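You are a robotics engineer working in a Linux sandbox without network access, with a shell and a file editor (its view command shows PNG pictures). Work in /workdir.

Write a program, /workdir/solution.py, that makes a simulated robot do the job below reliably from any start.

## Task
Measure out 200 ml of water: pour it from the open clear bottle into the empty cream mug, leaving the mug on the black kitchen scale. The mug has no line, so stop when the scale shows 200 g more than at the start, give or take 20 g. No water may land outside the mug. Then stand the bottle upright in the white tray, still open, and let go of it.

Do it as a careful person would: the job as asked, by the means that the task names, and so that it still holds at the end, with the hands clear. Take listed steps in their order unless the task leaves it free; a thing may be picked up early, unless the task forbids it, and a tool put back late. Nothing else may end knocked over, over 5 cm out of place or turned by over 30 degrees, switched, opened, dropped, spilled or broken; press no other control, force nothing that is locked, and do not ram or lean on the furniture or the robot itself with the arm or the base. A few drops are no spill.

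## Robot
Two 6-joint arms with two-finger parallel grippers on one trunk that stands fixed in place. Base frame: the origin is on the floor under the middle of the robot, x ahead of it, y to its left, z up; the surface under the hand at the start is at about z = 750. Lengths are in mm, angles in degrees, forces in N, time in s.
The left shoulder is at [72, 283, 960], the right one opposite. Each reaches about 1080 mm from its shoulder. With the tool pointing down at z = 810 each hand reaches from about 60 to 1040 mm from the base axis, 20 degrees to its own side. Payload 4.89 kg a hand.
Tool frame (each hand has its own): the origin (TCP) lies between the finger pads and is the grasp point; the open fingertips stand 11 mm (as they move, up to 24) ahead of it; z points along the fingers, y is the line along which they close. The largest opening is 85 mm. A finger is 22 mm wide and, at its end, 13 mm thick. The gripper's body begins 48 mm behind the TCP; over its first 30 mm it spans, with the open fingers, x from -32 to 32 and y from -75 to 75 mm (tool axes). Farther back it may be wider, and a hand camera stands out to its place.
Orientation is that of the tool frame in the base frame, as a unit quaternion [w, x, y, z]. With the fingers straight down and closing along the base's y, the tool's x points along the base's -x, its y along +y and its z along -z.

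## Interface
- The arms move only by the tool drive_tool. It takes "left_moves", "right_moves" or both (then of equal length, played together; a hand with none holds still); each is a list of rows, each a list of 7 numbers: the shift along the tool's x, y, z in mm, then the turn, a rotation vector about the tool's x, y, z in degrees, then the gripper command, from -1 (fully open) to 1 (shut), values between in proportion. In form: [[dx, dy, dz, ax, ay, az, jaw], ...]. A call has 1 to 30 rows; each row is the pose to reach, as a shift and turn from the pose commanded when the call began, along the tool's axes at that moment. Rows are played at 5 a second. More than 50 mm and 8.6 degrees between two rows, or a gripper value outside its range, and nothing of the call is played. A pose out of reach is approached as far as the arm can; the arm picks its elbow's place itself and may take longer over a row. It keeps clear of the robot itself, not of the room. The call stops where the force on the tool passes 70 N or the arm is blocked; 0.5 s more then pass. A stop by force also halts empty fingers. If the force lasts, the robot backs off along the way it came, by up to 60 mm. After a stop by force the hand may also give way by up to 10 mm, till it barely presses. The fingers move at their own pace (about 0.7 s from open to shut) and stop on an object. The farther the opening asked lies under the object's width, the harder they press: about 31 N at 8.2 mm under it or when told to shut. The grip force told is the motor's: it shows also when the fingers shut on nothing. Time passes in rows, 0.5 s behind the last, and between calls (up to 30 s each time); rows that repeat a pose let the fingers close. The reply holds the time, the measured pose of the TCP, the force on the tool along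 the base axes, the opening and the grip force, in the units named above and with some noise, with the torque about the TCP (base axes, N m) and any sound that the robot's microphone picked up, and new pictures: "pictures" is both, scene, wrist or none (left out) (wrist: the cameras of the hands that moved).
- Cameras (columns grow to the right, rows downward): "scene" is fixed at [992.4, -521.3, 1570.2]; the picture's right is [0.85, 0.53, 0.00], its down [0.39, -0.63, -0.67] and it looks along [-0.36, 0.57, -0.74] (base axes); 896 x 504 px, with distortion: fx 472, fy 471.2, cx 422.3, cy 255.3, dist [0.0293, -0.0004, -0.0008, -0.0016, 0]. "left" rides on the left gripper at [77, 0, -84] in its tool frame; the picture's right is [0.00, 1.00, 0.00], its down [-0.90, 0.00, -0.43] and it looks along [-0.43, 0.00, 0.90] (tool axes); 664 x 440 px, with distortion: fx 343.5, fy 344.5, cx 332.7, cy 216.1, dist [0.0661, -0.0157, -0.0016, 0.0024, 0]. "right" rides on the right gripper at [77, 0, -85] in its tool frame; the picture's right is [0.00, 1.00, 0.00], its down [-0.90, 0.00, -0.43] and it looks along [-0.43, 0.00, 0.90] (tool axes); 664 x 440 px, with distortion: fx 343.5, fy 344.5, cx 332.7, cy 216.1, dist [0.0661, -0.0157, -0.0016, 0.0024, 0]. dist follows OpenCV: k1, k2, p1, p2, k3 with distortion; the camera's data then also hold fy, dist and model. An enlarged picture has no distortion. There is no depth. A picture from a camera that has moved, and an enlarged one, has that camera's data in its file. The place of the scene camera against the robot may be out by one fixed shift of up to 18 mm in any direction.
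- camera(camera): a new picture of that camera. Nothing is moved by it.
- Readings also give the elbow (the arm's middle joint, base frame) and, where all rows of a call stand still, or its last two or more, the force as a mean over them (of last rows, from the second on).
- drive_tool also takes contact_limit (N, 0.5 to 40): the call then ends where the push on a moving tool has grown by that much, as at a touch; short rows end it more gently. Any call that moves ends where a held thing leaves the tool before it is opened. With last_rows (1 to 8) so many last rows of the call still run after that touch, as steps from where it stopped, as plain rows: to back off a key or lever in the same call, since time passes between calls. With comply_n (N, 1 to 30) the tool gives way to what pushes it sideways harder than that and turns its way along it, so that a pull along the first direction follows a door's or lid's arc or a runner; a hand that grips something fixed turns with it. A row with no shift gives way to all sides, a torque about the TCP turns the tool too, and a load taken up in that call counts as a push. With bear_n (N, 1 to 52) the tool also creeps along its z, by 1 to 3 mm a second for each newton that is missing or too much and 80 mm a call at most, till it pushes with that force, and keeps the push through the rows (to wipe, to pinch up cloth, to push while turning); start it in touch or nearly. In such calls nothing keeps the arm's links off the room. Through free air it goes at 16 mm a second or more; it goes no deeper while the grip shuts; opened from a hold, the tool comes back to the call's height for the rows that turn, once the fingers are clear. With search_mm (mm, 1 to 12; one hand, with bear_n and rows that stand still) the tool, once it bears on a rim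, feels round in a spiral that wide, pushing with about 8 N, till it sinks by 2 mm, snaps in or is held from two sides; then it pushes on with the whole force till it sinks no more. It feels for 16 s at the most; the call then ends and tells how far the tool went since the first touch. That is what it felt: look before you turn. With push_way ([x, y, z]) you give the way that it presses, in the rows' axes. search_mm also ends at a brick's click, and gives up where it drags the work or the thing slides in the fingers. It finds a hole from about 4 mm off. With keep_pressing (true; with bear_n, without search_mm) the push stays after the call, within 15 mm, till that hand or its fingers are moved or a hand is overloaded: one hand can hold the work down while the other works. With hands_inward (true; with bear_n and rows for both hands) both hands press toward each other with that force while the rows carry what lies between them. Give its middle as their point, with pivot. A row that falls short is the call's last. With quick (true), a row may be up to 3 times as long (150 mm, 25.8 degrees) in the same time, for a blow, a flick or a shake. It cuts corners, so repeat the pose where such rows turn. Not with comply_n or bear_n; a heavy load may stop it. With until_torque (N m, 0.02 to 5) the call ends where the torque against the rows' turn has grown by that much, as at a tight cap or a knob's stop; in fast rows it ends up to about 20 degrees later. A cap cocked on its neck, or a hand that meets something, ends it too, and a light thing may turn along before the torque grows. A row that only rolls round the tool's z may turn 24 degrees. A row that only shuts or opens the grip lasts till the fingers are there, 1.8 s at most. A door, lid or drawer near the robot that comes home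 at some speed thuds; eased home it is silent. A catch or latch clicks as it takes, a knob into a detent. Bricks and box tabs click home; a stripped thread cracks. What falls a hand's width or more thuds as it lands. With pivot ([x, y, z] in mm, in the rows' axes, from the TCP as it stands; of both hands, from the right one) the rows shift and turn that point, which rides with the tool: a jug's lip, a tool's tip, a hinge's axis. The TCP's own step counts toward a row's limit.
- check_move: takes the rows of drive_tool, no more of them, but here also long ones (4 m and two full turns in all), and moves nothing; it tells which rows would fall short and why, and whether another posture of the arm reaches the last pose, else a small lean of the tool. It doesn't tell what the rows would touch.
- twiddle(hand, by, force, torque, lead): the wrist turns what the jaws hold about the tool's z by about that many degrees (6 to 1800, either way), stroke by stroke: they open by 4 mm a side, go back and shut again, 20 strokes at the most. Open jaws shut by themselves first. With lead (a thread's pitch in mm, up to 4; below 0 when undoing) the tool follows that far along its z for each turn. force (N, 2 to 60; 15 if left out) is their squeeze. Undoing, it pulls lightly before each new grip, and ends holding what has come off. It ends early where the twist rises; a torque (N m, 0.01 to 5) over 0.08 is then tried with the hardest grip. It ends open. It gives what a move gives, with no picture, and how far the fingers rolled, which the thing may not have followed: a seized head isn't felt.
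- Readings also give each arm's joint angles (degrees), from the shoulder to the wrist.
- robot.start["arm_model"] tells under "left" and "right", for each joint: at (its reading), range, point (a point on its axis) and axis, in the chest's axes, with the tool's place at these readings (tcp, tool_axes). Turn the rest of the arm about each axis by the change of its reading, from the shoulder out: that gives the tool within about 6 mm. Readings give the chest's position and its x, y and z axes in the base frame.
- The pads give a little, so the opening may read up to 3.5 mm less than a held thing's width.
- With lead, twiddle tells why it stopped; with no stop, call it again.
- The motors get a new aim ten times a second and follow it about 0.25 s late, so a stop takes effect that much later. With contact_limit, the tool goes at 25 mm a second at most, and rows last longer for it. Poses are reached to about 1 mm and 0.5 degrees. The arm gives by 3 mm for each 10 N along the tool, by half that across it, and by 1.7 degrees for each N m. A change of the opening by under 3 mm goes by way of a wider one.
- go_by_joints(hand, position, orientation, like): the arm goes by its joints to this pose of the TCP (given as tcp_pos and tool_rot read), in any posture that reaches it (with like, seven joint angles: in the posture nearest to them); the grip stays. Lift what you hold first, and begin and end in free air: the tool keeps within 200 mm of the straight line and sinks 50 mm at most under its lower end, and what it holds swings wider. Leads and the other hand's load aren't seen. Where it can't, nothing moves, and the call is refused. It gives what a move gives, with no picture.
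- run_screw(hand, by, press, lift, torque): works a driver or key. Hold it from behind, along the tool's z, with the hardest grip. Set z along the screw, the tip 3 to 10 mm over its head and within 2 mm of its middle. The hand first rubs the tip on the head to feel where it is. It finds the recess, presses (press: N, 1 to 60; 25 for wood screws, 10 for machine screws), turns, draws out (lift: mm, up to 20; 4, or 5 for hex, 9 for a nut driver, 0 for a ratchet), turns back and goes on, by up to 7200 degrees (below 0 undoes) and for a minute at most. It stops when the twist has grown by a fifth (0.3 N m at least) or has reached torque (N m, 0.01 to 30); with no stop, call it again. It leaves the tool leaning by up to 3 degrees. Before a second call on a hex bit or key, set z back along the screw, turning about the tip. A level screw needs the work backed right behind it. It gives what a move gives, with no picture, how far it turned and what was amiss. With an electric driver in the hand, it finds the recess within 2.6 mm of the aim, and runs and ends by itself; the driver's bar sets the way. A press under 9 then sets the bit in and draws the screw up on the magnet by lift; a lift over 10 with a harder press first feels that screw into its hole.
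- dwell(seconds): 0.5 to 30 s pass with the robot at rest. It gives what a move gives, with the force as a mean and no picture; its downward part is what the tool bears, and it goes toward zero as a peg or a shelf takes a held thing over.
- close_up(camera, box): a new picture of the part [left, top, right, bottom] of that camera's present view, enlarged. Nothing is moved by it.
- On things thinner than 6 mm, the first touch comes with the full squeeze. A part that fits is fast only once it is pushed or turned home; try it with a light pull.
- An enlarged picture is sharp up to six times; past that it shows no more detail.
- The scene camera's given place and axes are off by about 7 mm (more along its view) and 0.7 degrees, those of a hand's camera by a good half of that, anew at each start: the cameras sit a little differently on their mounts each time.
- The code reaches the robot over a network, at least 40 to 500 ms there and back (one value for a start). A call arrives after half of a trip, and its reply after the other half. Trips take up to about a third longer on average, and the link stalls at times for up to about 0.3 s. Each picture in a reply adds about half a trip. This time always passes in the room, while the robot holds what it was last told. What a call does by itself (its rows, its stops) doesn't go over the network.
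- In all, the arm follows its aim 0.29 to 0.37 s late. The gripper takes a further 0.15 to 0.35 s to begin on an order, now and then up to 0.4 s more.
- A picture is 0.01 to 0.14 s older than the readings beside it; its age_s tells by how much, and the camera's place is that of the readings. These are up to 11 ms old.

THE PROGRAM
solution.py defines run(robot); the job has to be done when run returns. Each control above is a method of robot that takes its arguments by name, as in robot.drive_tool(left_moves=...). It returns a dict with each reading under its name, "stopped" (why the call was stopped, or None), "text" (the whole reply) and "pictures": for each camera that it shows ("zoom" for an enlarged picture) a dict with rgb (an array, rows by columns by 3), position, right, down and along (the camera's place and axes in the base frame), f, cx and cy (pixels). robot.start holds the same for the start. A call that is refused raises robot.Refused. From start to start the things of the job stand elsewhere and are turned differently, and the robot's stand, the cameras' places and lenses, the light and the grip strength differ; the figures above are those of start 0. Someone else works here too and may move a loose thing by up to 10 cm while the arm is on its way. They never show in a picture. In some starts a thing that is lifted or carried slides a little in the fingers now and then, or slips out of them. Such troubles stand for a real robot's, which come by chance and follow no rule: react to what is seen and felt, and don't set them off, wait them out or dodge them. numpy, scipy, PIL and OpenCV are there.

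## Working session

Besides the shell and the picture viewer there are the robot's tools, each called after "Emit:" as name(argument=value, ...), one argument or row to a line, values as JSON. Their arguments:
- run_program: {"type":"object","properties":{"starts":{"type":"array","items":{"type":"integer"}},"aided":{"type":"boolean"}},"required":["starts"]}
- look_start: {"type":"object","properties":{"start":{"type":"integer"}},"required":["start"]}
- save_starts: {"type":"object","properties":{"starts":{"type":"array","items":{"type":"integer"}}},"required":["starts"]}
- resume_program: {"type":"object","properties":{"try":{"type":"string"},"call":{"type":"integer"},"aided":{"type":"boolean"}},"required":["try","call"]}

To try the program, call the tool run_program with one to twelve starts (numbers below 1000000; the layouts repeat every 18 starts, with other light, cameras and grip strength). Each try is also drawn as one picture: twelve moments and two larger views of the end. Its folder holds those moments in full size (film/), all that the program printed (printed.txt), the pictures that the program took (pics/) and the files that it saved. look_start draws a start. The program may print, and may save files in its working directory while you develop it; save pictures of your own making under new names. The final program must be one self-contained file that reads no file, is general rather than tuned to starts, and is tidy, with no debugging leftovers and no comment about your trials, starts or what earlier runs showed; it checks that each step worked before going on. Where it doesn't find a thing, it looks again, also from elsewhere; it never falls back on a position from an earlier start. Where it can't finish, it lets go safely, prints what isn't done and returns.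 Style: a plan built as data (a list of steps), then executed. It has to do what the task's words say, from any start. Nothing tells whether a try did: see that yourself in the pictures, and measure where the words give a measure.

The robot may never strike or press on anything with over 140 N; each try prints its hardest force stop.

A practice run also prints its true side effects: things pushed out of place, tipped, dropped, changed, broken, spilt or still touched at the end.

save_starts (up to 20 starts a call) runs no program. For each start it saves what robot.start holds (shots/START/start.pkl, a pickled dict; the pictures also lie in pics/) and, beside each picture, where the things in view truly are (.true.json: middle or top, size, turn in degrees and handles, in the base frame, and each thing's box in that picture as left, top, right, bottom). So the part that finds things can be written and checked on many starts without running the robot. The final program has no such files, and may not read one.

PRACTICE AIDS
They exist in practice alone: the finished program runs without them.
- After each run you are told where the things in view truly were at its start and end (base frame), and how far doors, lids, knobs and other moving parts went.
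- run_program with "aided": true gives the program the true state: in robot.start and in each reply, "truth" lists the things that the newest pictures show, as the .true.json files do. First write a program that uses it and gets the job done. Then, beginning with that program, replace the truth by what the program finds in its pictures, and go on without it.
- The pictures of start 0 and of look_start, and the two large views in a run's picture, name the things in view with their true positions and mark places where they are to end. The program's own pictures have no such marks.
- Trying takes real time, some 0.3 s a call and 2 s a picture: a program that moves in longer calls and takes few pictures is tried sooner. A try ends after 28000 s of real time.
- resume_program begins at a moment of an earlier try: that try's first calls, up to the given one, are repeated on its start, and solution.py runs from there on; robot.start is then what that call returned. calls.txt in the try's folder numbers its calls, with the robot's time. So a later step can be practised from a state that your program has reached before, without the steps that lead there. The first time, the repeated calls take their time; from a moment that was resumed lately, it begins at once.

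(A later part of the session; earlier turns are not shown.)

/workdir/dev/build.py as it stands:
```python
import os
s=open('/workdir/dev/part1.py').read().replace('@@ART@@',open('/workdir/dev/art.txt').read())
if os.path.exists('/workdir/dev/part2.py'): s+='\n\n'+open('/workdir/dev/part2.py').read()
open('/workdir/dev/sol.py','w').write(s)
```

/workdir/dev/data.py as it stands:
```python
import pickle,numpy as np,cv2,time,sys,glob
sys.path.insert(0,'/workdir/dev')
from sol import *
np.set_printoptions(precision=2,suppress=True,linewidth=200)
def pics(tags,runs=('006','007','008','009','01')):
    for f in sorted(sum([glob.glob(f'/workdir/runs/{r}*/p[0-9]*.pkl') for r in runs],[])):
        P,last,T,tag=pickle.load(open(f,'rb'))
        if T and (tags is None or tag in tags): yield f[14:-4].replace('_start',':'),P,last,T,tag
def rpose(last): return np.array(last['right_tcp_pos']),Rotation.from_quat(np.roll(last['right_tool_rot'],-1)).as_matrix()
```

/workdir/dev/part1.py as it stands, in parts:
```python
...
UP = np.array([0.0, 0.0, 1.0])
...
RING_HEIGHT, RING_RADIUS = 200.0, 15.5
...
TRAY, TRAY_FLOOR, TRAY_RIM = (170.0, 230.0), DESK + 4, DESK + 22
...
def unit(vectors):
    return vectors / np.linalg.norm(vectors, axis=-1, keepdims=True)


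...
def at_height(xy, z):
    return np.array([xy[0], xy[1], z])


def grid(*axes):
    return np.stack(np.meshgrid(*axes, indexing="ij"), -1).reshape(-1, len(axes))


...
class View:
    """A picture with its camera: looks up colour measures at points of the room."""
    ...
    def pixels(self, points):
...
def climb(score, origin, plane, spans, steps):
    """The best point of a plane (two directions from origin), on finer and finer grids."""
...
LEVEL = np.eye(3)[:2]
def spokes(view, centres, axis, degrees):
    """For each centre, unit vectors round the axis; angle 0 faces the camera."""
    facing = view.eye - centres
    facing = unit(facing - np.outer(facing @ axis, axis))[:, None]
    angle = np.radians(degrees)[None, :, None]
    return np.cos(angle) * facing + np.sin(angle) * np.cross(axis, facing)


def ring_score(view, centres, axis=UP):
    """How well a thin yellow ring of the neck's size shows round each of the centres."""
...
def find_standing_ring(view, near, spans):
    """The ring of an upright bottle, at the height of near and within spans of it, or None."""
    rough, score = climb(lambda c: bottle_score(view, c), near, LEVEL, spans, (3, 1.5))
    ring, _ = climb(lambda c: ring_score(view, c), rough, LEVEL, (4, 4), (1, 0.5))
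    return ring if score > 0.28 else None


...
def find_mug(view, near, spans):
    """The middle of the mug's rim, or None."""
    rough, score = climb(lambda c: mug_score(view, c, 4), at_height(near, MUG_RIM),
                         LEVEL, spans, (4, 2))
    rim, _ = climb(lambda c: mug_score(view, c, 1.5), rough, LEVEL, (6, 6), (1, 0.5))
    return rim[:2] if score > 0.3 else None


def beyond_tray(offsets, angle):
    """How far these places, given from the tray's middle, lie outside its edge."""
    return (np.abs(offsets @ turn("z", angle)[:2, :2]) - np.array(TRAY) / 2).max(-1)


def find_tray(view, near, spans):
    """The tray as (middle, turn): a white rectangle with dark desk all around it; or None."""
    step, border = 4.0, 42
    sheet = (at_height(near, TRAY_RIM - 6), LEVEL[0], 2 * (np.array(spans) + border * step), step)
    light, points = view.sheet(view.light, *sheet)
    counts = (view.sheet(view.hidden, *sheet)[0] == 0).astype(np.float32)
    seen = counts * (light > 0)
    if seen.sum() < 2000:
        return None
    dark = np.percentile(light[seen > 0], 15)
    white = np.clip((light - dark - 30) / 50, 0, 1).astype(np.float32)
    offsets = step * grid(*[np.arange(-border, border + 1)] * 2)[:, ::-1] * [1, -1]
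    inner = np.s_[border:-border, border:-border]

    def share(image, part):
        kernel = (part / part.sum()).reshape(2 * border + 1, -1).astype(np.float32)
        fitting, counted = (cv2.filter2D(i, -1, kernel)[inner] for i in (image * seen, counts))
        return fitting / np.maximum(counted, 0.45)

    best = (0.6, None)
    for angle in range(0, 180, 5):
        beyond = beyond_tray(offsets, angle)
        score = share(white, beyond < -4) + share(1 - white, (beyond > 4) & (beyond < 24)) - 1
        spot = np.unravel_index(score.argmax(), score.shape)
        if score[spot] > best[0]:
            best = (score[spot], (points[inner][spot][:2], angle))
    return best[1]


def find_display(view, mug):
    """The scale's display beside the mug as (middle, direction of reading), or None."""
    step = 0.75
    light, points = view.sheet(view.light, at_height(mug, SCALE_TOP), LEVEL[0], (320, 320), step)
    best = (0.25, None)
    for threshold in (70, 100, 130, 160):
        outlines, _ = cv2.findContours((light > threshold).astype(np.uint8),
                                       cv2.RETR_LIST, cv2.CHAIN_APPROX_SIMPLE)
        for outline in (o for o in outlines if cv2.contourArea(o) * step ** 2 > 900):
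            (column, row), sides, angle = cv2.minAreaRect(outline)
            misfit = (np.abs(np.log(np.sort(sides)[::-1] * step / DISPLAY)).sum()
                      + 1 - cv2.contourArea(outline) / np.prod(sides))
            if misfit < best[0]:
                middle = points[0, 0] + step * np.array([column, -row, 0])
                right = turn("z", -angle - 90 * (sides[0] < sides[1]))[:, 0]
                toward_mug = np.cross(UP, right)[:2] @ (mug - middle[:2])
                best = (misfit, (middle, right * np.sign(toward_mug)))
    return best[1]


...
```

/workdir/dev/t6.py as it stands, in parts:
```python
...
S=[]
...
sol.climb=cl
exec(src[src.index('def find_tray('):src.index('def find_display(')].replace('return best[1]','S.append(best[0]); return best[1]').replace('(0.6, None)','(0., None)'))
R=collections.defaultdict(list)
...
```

View /workdir/pics/a.png

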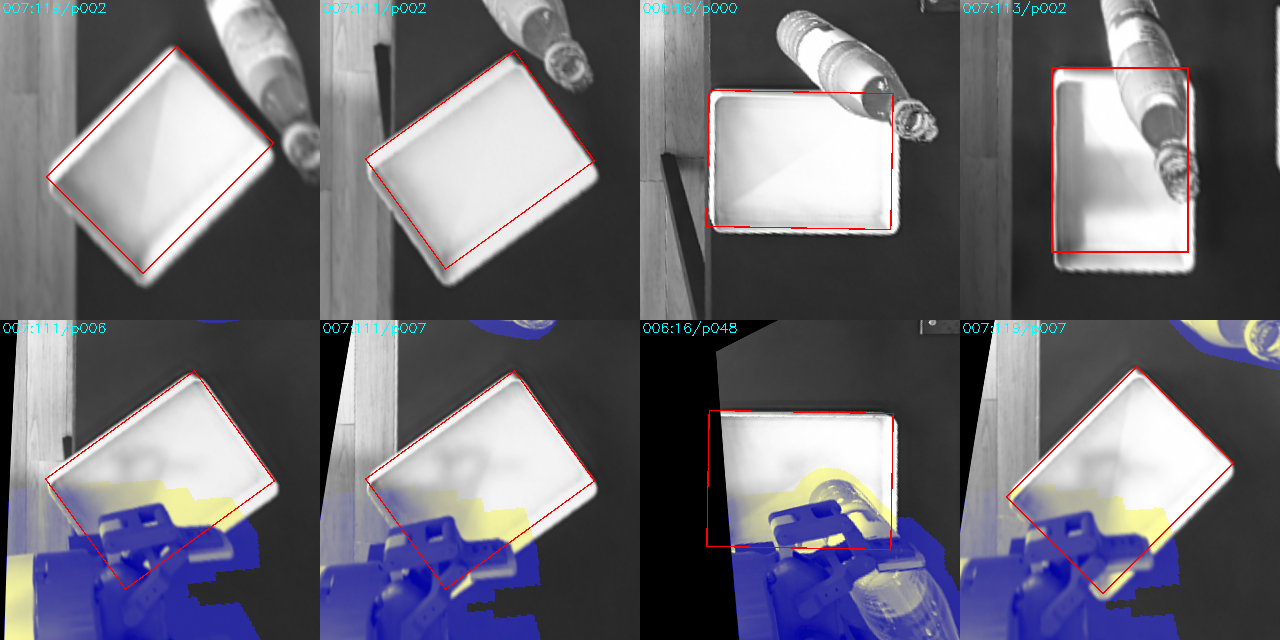

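```bash
cd /workdir && python - <<'EOF'
s=open('dev/part1.py').read()
def rep(a,b,new):
    global s
    i=s.index(a); j=s.index(b,i); s=s[:i]+new+s[j:]
rep("def find_tray(","def find_display(",'''def find_tray(view, near, spans):
    """The tray as (middle, turn): a white rectangle with dark desk all around it; or None."""
    step, border = 4.0, 44
    sheet = (at_height(near, TRAY_RIM), LEVEL[0], 2 * (np.array(spans) + border * step), step)
    light, points = view.sheet(view.light, *sheet)
    shown = (view.sheet(view.hidden, *sheet)[0] == 0).astype(np.float32)
    known = light[(light > 0) & (shown > 0)]
    if len(known) < 2000:
        return None
    white = np.clip((light - np.percentile(known, 15) - 25) / 50, 0, 1).astype(np.float32)
    offsets = step * grid(*[np.arange(-border, border + 1)] * 2)[:, ::-1] * [1, -1]
    inner = np.s_[border:-border, border:-border]

    def share(image, part):
        kernel = (part / part.sum()).reshape(2 * border + 1, -1).astype(np.float32)
        return cv2.filter2D(image * shown, -1, kernel)[inner]

    fits = []
    for angle in range(0, 180, 5):
        beyond = beyond_tray(offsets, angle)
        floor, around = beyond < 2, (beyond > 10) & (beyond < 30)
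        score = share(2 * white - 1, floor) - share(white + (light == 0), around)
        spot = np.unravel_index(score.argmax(), score.shape)
        fits.append((score[spot], share(1, floor)[spot], angle, points[inner][spot][:2]))
    score, part_shown, angle, middle = max(fits, key=lambda fit: fit[0])
    return (middle, angle) if score > 0.5 * max(part_shown, 0.45) else None


''')
s=s.replace('''    ring, _ = climb(lambda c: ring_score(view, c), rough, LEVEL, (4, 4), (1, 0.5))
    return ring if score > 0.28 else None''','''    ring, ring_alone = climb(lambda c: ring_score(view, c), rough, LEVEL, (4, 4), (1, 0.5))
    return ring if score > 0.28 or ring_alone > 0.17 else None''')
s=s.replace("return rim[:2] if score > 0.3 else None","return rim[:2] if score > 0.28 else None")
open('dev/part1.py','w').write(s)
s=open('dev/t6.py').read()
s=s.replace(""".replace('return best[1]','S.append(best[0]); return best[1]').replace('(0.6, None)','(0., None)')""",""".replace('    return (middle','    S.append(score/max(part_shown,.45)); return (middle')""")
open('dev/t6.py','w').write(s)
EOF
python dev/build.py; cd dev; python t6.py 006 007
cat > t8.py <<'EOF'
from data import *
# in-hand ring bias against truth, and false tray scores with the true tray hidden
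E={}
for n,P,last,T,tag in pics(('weigh','seek_held'),tuple(sys.argv[1:])):
    if last['right_width']>70: continue
    V=View(P); p,A=rpose(last); b=np.array(T['water bottle']['centre'])
    tilt=np.degrees(np.arctan2(A[2,1],A[2,0]))
    if abs(T['water bottle']['tilt']-tilt)>1.2: continue
    true=b+93.5*A[:,0]
    cond=abs(unit(V.eye-true)@A[:,1])
    r,sc=climb(lambda c: ring_score(V,c,A[:,0]),true-24*A[:,0],np.array([A[:,0],A[:,2]]),(40,24),(2,.5))
    E.setdefault((n.split('/')[0],tag,int(round(tilt/5)*5)),[]).append([*((r-true)@A)[[0,2]],sc,cond])
for s in sorted({k[0] for k in E}):
    print(s,' '.join(f'{k[1][0]}{k[2]}:{np.mean(v,0)[0]:.0f},{np.mean(v,0)[1]:.0f}/{np.min(v,0)[2]:.2f}/c{np.mean(v,0)[3]:.2f}' for k,v in sorted(E.items()) if k[0]==s))
EOF
python t8.py 006
```

```text
ring survey 59 low: ['0.32/6/007:119/p002', '0.33/3/006:2/p028', '0.34/4/006:2/p032'] err: ['0.38/12/007:109/p002', '0.34/10/007:109/p000', '0.36/10/007:118/p001']
mug survey 59 low: ['0.35/7/007:113/p002', '0.35/5/007:119/p002', '0.35/7/007:118/p002'] err: ['0.42/11/007:120/p000', '0.41/10/007:120/p001', '0.40/10/007:120/p002']
tray survey 59 low: ['0.64/2/006:16/p000', '0.69/14/006:16/p035', '0.70/7/007:119/p002'] err: ['0.95/19/007:109/p002', '0.95/16/007:117/p000', '0.89/16/007:117/p002']
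mug weigh 88 low: ['0.33/6/006:0/p037', '0.34/4/006:15/p022', '0.34/6/006:0/p038'] err: ['0.35/6/006:0/p040', '0.35/6/006:0/p041', '0.39/6/006:0/p002']
ring locate_bottle 58 low: ['0.23/99/006:15/p007', '0.23/99/006:0/p008', '0.28/5/006:16/p008'] err: ['0.23/99/006:0/p008', '0.23/99/006:15/p007', '0.42/8/006:0/p003']
tray locate_tray 8 low: ['0.40/999/006:16/p050', '0.44/999/006:2/p078', '0.61/45/006:16/p048'] err: ['0.40/999/006:16/p050', '0.44/999/006:2/p078', '0.61/45/006:16/p048']
ring bottle_zoom 12 low: ['0.48/9/007:117/p004', '0.49/8/007:109/p004', '0.49/4/007:118/p004'] err: ['0.48/9/007:117/p004', '0.56/9/007:115/p004', '0.49/8/007:109/p004']
ring bottle_full 12 low: ['0.37/10/007:117/p005', '0.38/4/007:119/p005', '0.39/9/007:109/p005'] err: ['0.37/10/007:117/p005', '0.39/9/007:109/p005', '0.39/8/007:115/p005']
tray tray 19 low: ['0.82/3/007:111/p007', '0.82/3/007:111/p006', '0.84/8/007:118/p007'] err: ['0.89/12/007:118/p006', '0.92/10/007:109/p006', '0.94/10/007:117/p006']
mug mug 14 low: ['0.32/7/007:111/p009', '0.33/4/007:119/p009', '0.34/5/007:118/p009'] err: ['0.38/10/007:115/p009', '0.41/9/007:115/p008', '0.39/9/007:120/p008']
006:0 s0:4,0/0.15/c0.79 w0:-32,-15/0.00/c0.91 w55:-32,15/0.11/c0.09 w60:-16,8/0.19/c0.18 w65:-9,4/0.18/c0.35 w70:-7,4/0.18/c0.44 w75:-7,4/0.17/c0.52 w80:-5,3/0.14/c0.60 w85:-5,3/0.16/c0.67
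006:15 s0:1,-3/0.16/c0.77 w0:-33,-15/0.00/c0.92 w55:-12,-0/0.23/c0.09 w60:-5,0/0.20/c0.16 w65:-1,-1/0.20/c0.32 w70:0,-2/0.16/c0.43 w75:-0,-2/0.18/c0.51 w80:-1,-2/0.19/c0.59 w85:1,-2/0.15/c0.66
006:16 s0:1,1/0.16/c0.72 w0:-35,-14/0.00/c0.93 w55:-1,3/0.10/c0.08 w60:-2,3/0.12/c0.18 w65:-1,2/0.13/c0.34 w70:-1,3/0.15/c0.44 w75:-1,2/0.15/c0.52 w80:-1,3/0.15/c0.59 w85:0,1/0.14/c0.66
006:2 s0:-2,-4/0.14/c0.76 w0:-34,-15/0.00/c0.90 w55:-6,1/0.09/c0.08 w60:7,-5/0.10/c0.17 w65:5,-5/0.12/c0.33 w70:2,-4/0.12/c0.42 w75:2,-3/0.13/c0.50 w80:2,-3/0.14/c0.58 w85:1,-4/0.13/c0.65
```

```bash
cd /workdir/dev && cat > t9.py <<'EOF'
from data import *
ims=[]
want={'0':[3,7,8,10,30,36,40,45],'15':[3,7,8,10,14,18,23,28],'16':[3,7,8,10,14,18,24,30],'2':[3,7,8,10,62,66,70,74]}
for n,P,last,T,tag in pics(None,('006',)):
    if int(n[-3:]) not in want[n.split('/')[0][4:]]: continue
    V=View(P); p,A=rpose(last); b=np.array(T['water bottle']['centre'])
    ax=UP if tag=='locate_bottle' else A[:,0]
    r,sc=climb(lambda c: ring_score(V,c,ax),b+93.5*ax,LEVEL if tag=='locate_bottle' else np.array([A[:,0],A[:,2]]),(14,14),(1,.5))
    u=V.pixels(r); rad=V.focal[0]*27/np.linalg.norm(r-V.eye); k=90/rad
    M=np.array([[k,0,90-k*u[0]],[0,k,90-k*u[1]]])
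    im=cv2.warpAffine(np.ascontiguousarray(P['rgb'][...,::-1]),M,(180,180),flags=cv2.INTER_CUBIC)
    w=spokes(V,r[None],ax,np.arange(-85,86,17))[0]
    for radius,rise,col in ((RING_RADIUS,0,(0,0,255)),(19.5,-5,(255,0,0)),(10,7,(0,255,0))):
        for q in (V.pixels(r+radius*w+rise*ax)-u)*k+90: cv2.circle(im,tuple(q.round().astype(int).tolist()),1,col,-1)
    cv2.putText(im,f'{sc:.2f} {n[4:]}',(2,12),0,.45,(255,255,0),1); ims.append(im)
ims+=[ims[0]*0]*8
cv2.imwrite('/workdir/pics/a.png',np.vstack([np.hstack(ims[i:i+8]) for i in range(0,32,8)]))
EOF
python t9.py
```

```text
(no output)
```

View /workdir/pics/a.png

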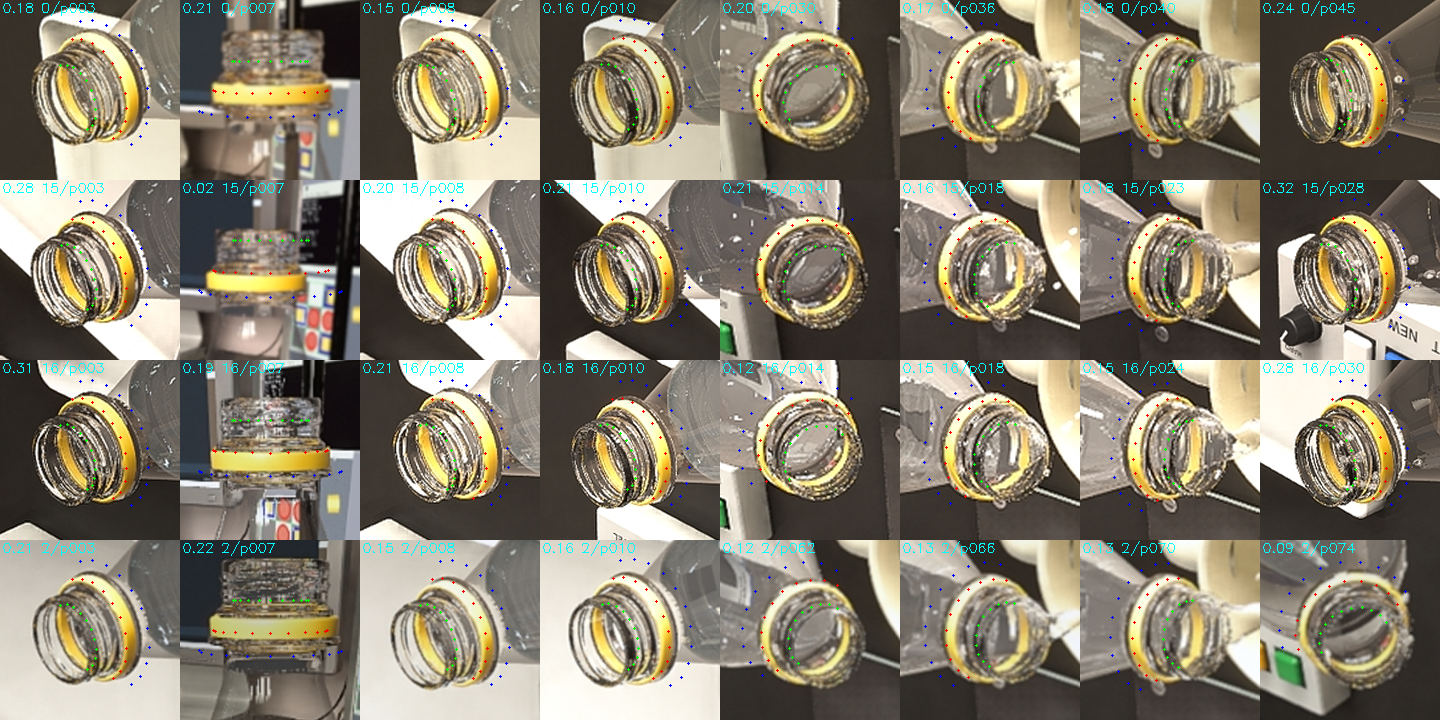

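```bash
cd /workdir; cat dev/part1.py
```

```text
"""Pour 200 g of water into the mug on the scale, then stand the bottle in the tray.

The right hand takes the bottle from the side and tips it about its lip. The left hand's camera
is the watcher: it finds the things, follows the yellow ring on the bottle's neck (which tells
how the bottle lies in the fingers) and reads the scale. Lengths are in mm, angles in degrees.
"""
from collections import deque, namedtuple

import cv2
import numpy as np
from scipy.spatial.transform import Rotation

AMOUNT, TOLERANCE = 200, 20  # grams
ROUNDS, GRIPS = 4, 6  # how often the plan is taken up, and the bottle within one round

UP = np.array([0.0, 0.0, 1.0])
DESK = 750.0
WORK_MIDDLE, WORK_SPANS = np.array([830.0, -50.0]), (220, 440)  # the part of it that is searched

# The bottle: outline as (height, radius), and the height of the ring and of the mouth.
BOTTLE = np.array([(0, 27), (6, 32), (138, 32), (158, 25.5), (188, 13.2), (195, 12.5),
                   (197, 16.3), (203, 15.5), (205, 13.5), (213, 13.5)])
RING_HEIGHT, RING_RADIUS = 200.0, 15.5
LIP = np.array([13.0, -11.5, 0.0])  # from the ring, in the bottle's axes (x up, y right, z ahead)
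FOOT = np.array([-RING_HEIGHT, 0.0, 0.0])
LABEL_BAND = 62.0  # height of the blue band at the label's lower edge

SCALE_TOP = DESK + 18
DISPLAY = (61.0, 24.5)
MUG_RADIUS, MUG_RIM = 39.0, SCALE_TOP + 95
TRAY, TRAY_FLOOR, TRAY_RIM = (170.0, 230.0), DESK + 4, DESK + 22

# The right hand.
OPEN, SHUT = -1.0, 1.0
READY, READY_POSTURE = np.array([595.0, -200.0, 1220.0]), [10, 0, 0, 110, 20, -90, 0]
GRIP = 90.0  # height on the bottle, at which the wrist still passes over tray and scale
APPROACH = ((170, 160), (70, 40), (-4, 0))  # places to look from: behind and above the grip
AS_TAKEN = np.array([RING_HEIGHT - GRIP, 0.0, -4.0])  # the ring in the tool frame
CARRY, LEG = 55.0, 140.0  # the foot's height over the desk, and the way between two looks
GENTLY = (15.0, 3.0)  # mm and degrees a row
SMALL_SLIDE, WORST_SLIDE = 15.0, 46.0  # more calls for a new grip: on lifting, at any time
POUR_HEADING, TRAY_HEADING = 8.0, 5.0
DRY_TILT = 56.0  # no water runs yet, but the lip is over the mug
LIP_BACK = ((0, 30, 45, 55), (170, 90, 35, 9))  # tilts, and the lip's distance from the mug's axis
MUG_GAP = 10.0

# Where the left camera looks from, as offsets from what it watches.
OVER_DESK = ((-170, 230, 560), (-220, 90, 600), (-100, 320, 540))
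OVER_BOTTLE = ((-170, 240, 270), (-120, 290, 240), (-220, 250, 350))
OVER_TRAY = ((-150, 300, 430), (-130, 380, 400), (-230, 260, 500))
OVER_MUG = ((-105, 165, 255), (-70, 200, 290), (-150, 130, 310))
FARTHEST_EYE = 745.0  # x, to stay within reach and clear of what stands at the back of the desk

# The display's digits, one cell of DIGIT_PITCH each, in four shades of ink.
DIGIT_PITCH = 11.3
DIGIT_ART = """
@@ART@@
"""


class Trouble(Exception):
    """A step cannot go on."""


# ---------------------------------------------------------------------------------- geometry

def unit(vectors):
    return vectors / np.linalg.norm(vectors, axis=-1, keepdims=True)


def turn(axis, degrees):
    return Rotation.from_euler(axis, degrees, degrees=True).as_matrix()


def turn_between(axes, other):
    return np.degrees(Rotation.from_matrix(axes.T @ other).as_rotvec())


def level_tool(heading):
    """Tool axes with the fingers level along a heading and the hand's camera on top."""
    ahead = turn("z", heading)[:, 0]
    return np.column_stack([UP, np.cross(ahead, UP), ahead])


def at_height(xy, z):
    return np.array([xy[0], xy[1], z])


def grid(*axes):
    return np.stack(np.meshgrid(*axes, indexing="ij"), -1).reshape(-1, len(axes))


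def block(middle, halves):
    """The corners of an upright box."""
    return middle + grid(*[(-half, half) for half in halves])


def gripper_boxes(opening):
    """Boxes (x, y and z ranges in the tool frame) that hold the fingers, wrist and camera."""
    pad = opening / 2
    sides = [((-11, 11), (pad, pad + 12), (-20, 22)),
             ((-14, 14), (pad - 5, pad + 22), (-38, -15)),
             ((-14, 14), (10, 58 + 0.19 * opening), (-95, -38))]
    mirrored = [(x, (-y[1], -y[0]), z) for x, y, z in sides]
    return sides + mirrored + [((-32, 32), (-40, 40), (-80, -48)),
                               ((-57, 45), (-45, 45), (-290, -80)),
                               ((45, 102), (-20, 20), (-135, -80))]


def gripper_points(opening):
    return np.vstack([grid(*[np.linspace(a, b, min(7, int((b - a) / 8) + 2)) for a, b in box])
                      for box in gripper_boxes(opening)])


def bottle_points():
    """The bottle's skin, from the ring, in the bottle's axes."""
    height, angle = grid(np.r_[np.arange(0, 195, 6.0), 197, 203, 213],
                         np.radians(np.arange(0, 360, 15))).T
    radius = np.interp(height, *BOTTLE.T)
    return np.column_stack([height - RING_HEIGHT, radius * np.cos(angle), radius * np.sin(angle)])


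def gap_to_mug(points, mug):
    """Least distance of the points from the mug, whichever way its handle may be turned."""
    out, z = np.linalg.norm(points[..., :2] - mug, axis=-1), points[..., 2]
    body = np.hypot(np.maximum(out - MUG_RADIUS, 0), np.maximum(z - MUG_RIM, 0))
    handle = np.hypot(np.maximum(out - 50, 0), np.maximum(z - (MUG_RIM - 35), 0)) - 25
    return np.minimum(body, handle).min(-1)


def meet(rays, z):
    """The place at height z that lies nearest to the rays, each given by two points."""
    rows, wanted = [], []
    for eye, point in rays:
        way = unit(point - eye)
        across = np.eye(3) - np.outer(way, way)
        rows.append(across[:, :2])
        wanted.append(across @ (eye - z * UP))
    return np.linalg.lstsq(np.vstack(rows), np.concatenate(wanted), rcond=None)[0]


# ------------------------------------------------------------------------------------ vision

class View:
    """A picture with its camera: looks up colour measures at points of the room."""

    def __init__(self, picture):
        self.eye = np.array(picture["position"], float)
        self.axes = np.array([picture["right"], picture["down"], picture["along"]], float)
        self.focal = np.array([picture["f"], picture.get("fy", picture["f"])])
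        self.centre = np.array([picture["cx"], picture["cy"]])
        self.lens = picture.get("dist", np.zeros(5))
        red, green, blue = np.moveaxis(np.asarray(picture["rgb"], np.float32), 2, 0)
        peak = np.maximum(np.maximum(red, green), blue)
        self.light = (red + green + blue) / 3
        self.yellow = 1.3 * (np.minimum(red, green) - blue) / (peak + 100)
        self.blue = (blue - red) / (peak + 25)
        self.hidden = np.zeros(self.light.shape, np.float32)

    def pixels(self, points):
        local = (points - self.eye) @ self.axes.T
        depth = np.maximum(local[..., 2], 1.0)
        x, y = (np.clip(local[..., i] / depth, -2, 2) for i in (0, 1))
        k1, k2, p1, p2, _ = self.lens
        r2 = x * x + y * y
        gain = 1 + r2 * (k1 + r2 * k2 * (r2 < 3))
        bent = np.stack([x * gain + 2 * p1 * x * y + p2 * (r2 + 2 * x * x),
                         y * gain + 2 * p2 * x * y + p1 * (r2 + 2 * y * y)], -1)
        return bent * self.focal + self.centre

    def sample(self, measure, points):
        """A measure at an array (rows, columns, 3) of points; 0 outside the picture."""
        maps = self.pixels(points).astype(np.float32)
        return np.vstack([cv2.remap(measure, maps[i:i + 30000], None, cv2.INTER_LINEAR)
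                          for i in range(0, len(maps), 30000)])

    def hide(self, points):
        """Marks what a convex body with these corners covers."""
        hull = cv2.convexHull(np.round(self.pixels(points)).astype(np.int32))
        cv2.fillConvexPoly(self.hidden, hull, 1)

    def sheet(self, measure, middle, right, size, step):
        """A measure on a level sheet of this size, seen from above; also the sheet's points."""
        across, down = (np.arange(-s / 2 + step / 2, s / 2, step) for s in size)
        points = middle + across[None, :, None] * right + down[:, None, None] * np.cross(right, UP)
        return self.sample(measure, points), points


def climb(score, origin, plane, spans, steps):
    """The best point of a plane (two directions from origin), on finer and finer grids."""
    for step in steps:
        offsets = grid(*[step * np.arange(-(s // step), s // step + 1) for s in spans])
        points = origin + offsets @ plane
        values = score(points)
        origin, spans = points[values.argmax()], (2 * step, 2 * step)
    return origin, float(values.max())


LEVEL = np.eye(3)[:2]


def spokes(view, centres, axis, degrees):
    """For each centre, unit vectors round the axis; angle 0 faces the camera."""
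    facing = view.eye - centres
    facing = unit(facing - np.outer(facing @ axis, axis))[:, None]
    angle = np.radians(degrees)[None, :, None]
    return np.cos(angle) * facing + np.sin(angle) * np.cross(axis, facing)


def ring_score(view, centres, axis=UP):
    """How well a thin yellow ring of the neck's size shows round each of the centres."""
    def yellow(ways, radius, rise=0):
        return view.sample(view.yellow, centres[:, None] + radius * ways + rise * axis)

    front, back = (spokes(view, centres, axis, a) for a in (np.arange(-85, 86, 17), (160, 180, 200)))
    beside = np.maximum(yellow(front, RING_RADIUS + 4, -5), yellow(front, RING_RADIUS - 5.5, 7))
    near = np.sort(np.clip(yellow(front, RING_RADIUS) - beside, -0.1, 0.5), 1)
    far = np.clip((yellow(back, RING_RADIUS - 2) - yellow(back, 3)).mean(1), -0.1, 0.4)
    return 0.3 * near.mean(1) + 0.45 * near[:, :5].mean(1) + 0.25 * far


def bottle_score(view, centres):
    """How well a standing bottle shows: the ring, the label's blue band and the bright flanks."""
    feet = centres[:, None] - RING_HEIGHT * UP
    front = 32 * spokes(view, centres, UP, np.linspace(-60, 60, 7))
    plain, *bands = (view.sample(view.blue, feet + front + (LABEL_BAND + rise) * UP)
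                     for rise in (-18, -4, 0, 4))
    band = np.clip(np.max(bands, 0) - plain, 0, 0.3).mean(1)
    heights = np.tile([20, 40, 70, 80, 90, 100, 125], 2)[:, None] * UP
    sides = spokes(view, centres, UP, np.repeat([-80, 80], 7))
    inner, outer = (view.sample(view.light, feet + heights + radius * sides) for radius in (25, 42))
    flanks = np.clip((inner - outer) / (inner + outer + 60), 0, 0.3).mean(1)
    return ring_score(view, centres) + 0.5 * (band + flanks)


def find_standing_ring(view, near, spans):
    """The ring of an upright bottle, at the height of near and within spans of it, or None."""
    rough, score = climb(lambda c: bottle_score(view, c), near, LEVEL, spans, (3, 1.5))
    ring, ring_alone = climb(lambda c: ring_score(view, c), rough, LEVEL, (4, 4), (1, 0.5))
    return ring if score > 0.28 or ring_alone > 0.17 else None


def find_ring_in_plane(view, near, axis, other_way, spans):
    """The ring in the plane through near that holds the bottle's axis, or None."""
    ring, score = climb(lambda c: ring_score(view, c, axis), near, np.array([axis, other_way]),
                        spans, (2, 0.5))
    return ring if score > 0.13 else None


def mug_score(view, centres, margin):
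    """How well the outline of a bright mug, with its rim round each centre, shows."""
    far, near = np.linspace(95, 265, 12), np.linspace(-70, 70, 7)
    flank = np.linspace(-75, -10, 4)
    ways = spokes(view, centres, UP, np.r_[far, near, [95] * 4, [-95] * 4])
    drop = np.r_[[0] * 12, [-91] * 7, flank, flank][None, :, None] * UP
    inner, outer = (view.sample(view.light, centres[:, None] + drop + (MUG_RADIUS + d) * ways)
                    for d in (-margin, margin))
    inside = view.sample(view.yellow, centres[:, None] + drop + (MUG_RADIUS - 8) * ways)
    contrast = np.clip((inner - outer) / (inner + outer + 60), -0.1, 0.5)
    return contrast.mean(1) * (inside.mean(1) < 0.35)


def find_mug(view, near, spans):
    """The middle of the mug's rim, or None."""
    rough, score = climb(lambda c: mug_score(view, c, 4), at_height(near, MUG_RIM),
                         LEVEL, spans, (4, 2))
    rim, _ = climb(lambda c: mug_score(view, c, 1.5), rough, LEVEL, (6, 6), (1, 0.5))
    return rim[:2] if score > 0.28 else None


def beyond_tray(offsets, angle):
    """How far these places, given from the tray's middle, lie outside its edge."""
    return (np.abs(offsets @ turn("z", angle)[:2, :2]) - np.array(TRAY) / 2).max(-1)


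def find_tray(view, near, spans):
    """The tray as (middle, turn): a white rectangle with dark desk all around it; or None."""
    step, border = 4.0, 44
    sheet = (at_height(near, TRAY_RIM), LEVEL[0], 2 * (np.array(spans) + border * step), step)
    light, points = view.sheet(view.light, *sheet)
    shown = (view.sheet(view.hidden, *sheet)[0] == 0).astype(np.float32)
    known = light[(light > 0) & (shown > 0)]
    if len(known) < 2000:
        return None
    white = np.clip((light - np.percentile(known, 15) - 25) / 50, 0, 1).astype(np.float32)
    offsets = step * grid(*[np.arange(-border, border + 1)] * 2)[:, ::-1] * [1, -1]
    inner = np.s_[border:-border, border:-border]

    def share(image, part):
        kernel = (part / part.sum()).reshape(2 * border + 1, -1).astype(np.float32)
        return cv2.filter2D(image * shown, -1, kernel)[inner]

    fits = []
    for angle in range(0, 180, 5):
        beyond = beyond_tray(offsets, angle)
        floor, around = beyond < 2, (beyond > 10) & (beyond < 30)
        score = share(2 * white - 1, floor) - share(white + (light == 0), around)
        spot = np.unravel_index(score.argmax(), score.shape)
        fits.append((score[spot], share(1, floor)[spot], angle, points[inner][spot][:2]))
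    score, part_shown, angle, middle = max(fits, key=lambda fit: fit[0])
    return (middle, angle) if score > 0.5 * max(part_shown, 0.45) else None


def find_display(view, mug):
    """The scale's display beside the mug as (middle, direction of reading), or None."""
    step = 0.75
    light, points = view.sheet(view.light, at_height(mug, SCALE_TOP), LEVEL[0], (320, 320), step)
    best = (0.25, None)
    for threshold in (70, 100, 130, 160):
        outlines, _ = cv2.findContours((light > threshold).astype(np.uint8),
                                       cv2.RETR_LIST, cv2.CHAIN_APPROX_SIMPLE)
        for outline in (o for o in outlines if cv2.contourArea(o) * step ** 2 > 900):
            (column, row), sides, angle = cv2.minAreaRect(outline)
            misfit = (np.abs(np.log(np.sort(sides)[::-1] * step / DISPLAY)).sum()
                      + 1 - cv2.contourArea(outline) / np.prod(sides))
            if misfit < best[0]:
                middle = points[0, 0] + step * np.array([column, -row, 0])
                right = turn("z", -angle - 90 * (sides[0] < sides[1]))[:, 0]
                toward_mug = np.cross(UP, right)[:2] @ (mug - middle[:2])
                best = (misfit, (middle, right * np.sign(toward_mug)))
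    return best[1]


def digit_cells(view, middle, right):
    """The ink of each digit on the display, at 3 px a mm, with a margin of 1.3 mm around it."""
    light, _ = view.sheet(view.light, middle, right, (DISPLAY[0] - 3, DISPLAY[1] - 3), 1 / 3)
    dark, bright = np.percentile(light, (3, 80))
    ink = np.clip((bright - light) / max(bright - dark, 1), 0, 1).astype(np.float32)
    columns = np.flatnonzero((ink > 0.55).sum(0) > 3)
    if bright - dark < 30 or len(columns) < 30:
        return []
    unit_width, pitch = 3 * 16.8, 3 * DIGIT_PITCH
    count = int(round((columns[-1] - columns[0] - unit_width) / pitch))
    padded = cv2.copyMakeBorder(ink, 4, 4, 40, 40, cv2.BORDER_CONSTANT, value=0)
    starts = [int(round(columns[-1] + 40 - unit_width - (count - i) * pitch)) for i in range(count)]
    return [padded[1:60, start - 5:start + 39] for start in starts]


def digit_shapes():
    rows = DIGIT_ART.strip("\n").split("\n")
    ink = np.array([[".-+#".index(c) for c in row.replace(" ", "")] for row in rows], np.float32)
    return [cv2.resize(shape, None, fx=3, fy=3, interpolation=cv2.INTER_CUBIC)
            for shape in np.hsplit(ink, 10)]


def read_display(view, middle, right):
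    """The grams that the scale shows, or None where they cannot be read for sure."""
    text = ""
    for cell in digit_cells(view, middle, right):
        fits = [cv2.matchTemplate(cell, shape, cv2.TM_CCOEFF_NORMED).max()
                for shape in digit_shapes()]
        second, first = np.sort(fits)[-2:]
        if first < 0.8 or first - second < 0.03:
            return None
        text += str(int(np.argmax(fits)))
    return int(text) if text else None
```

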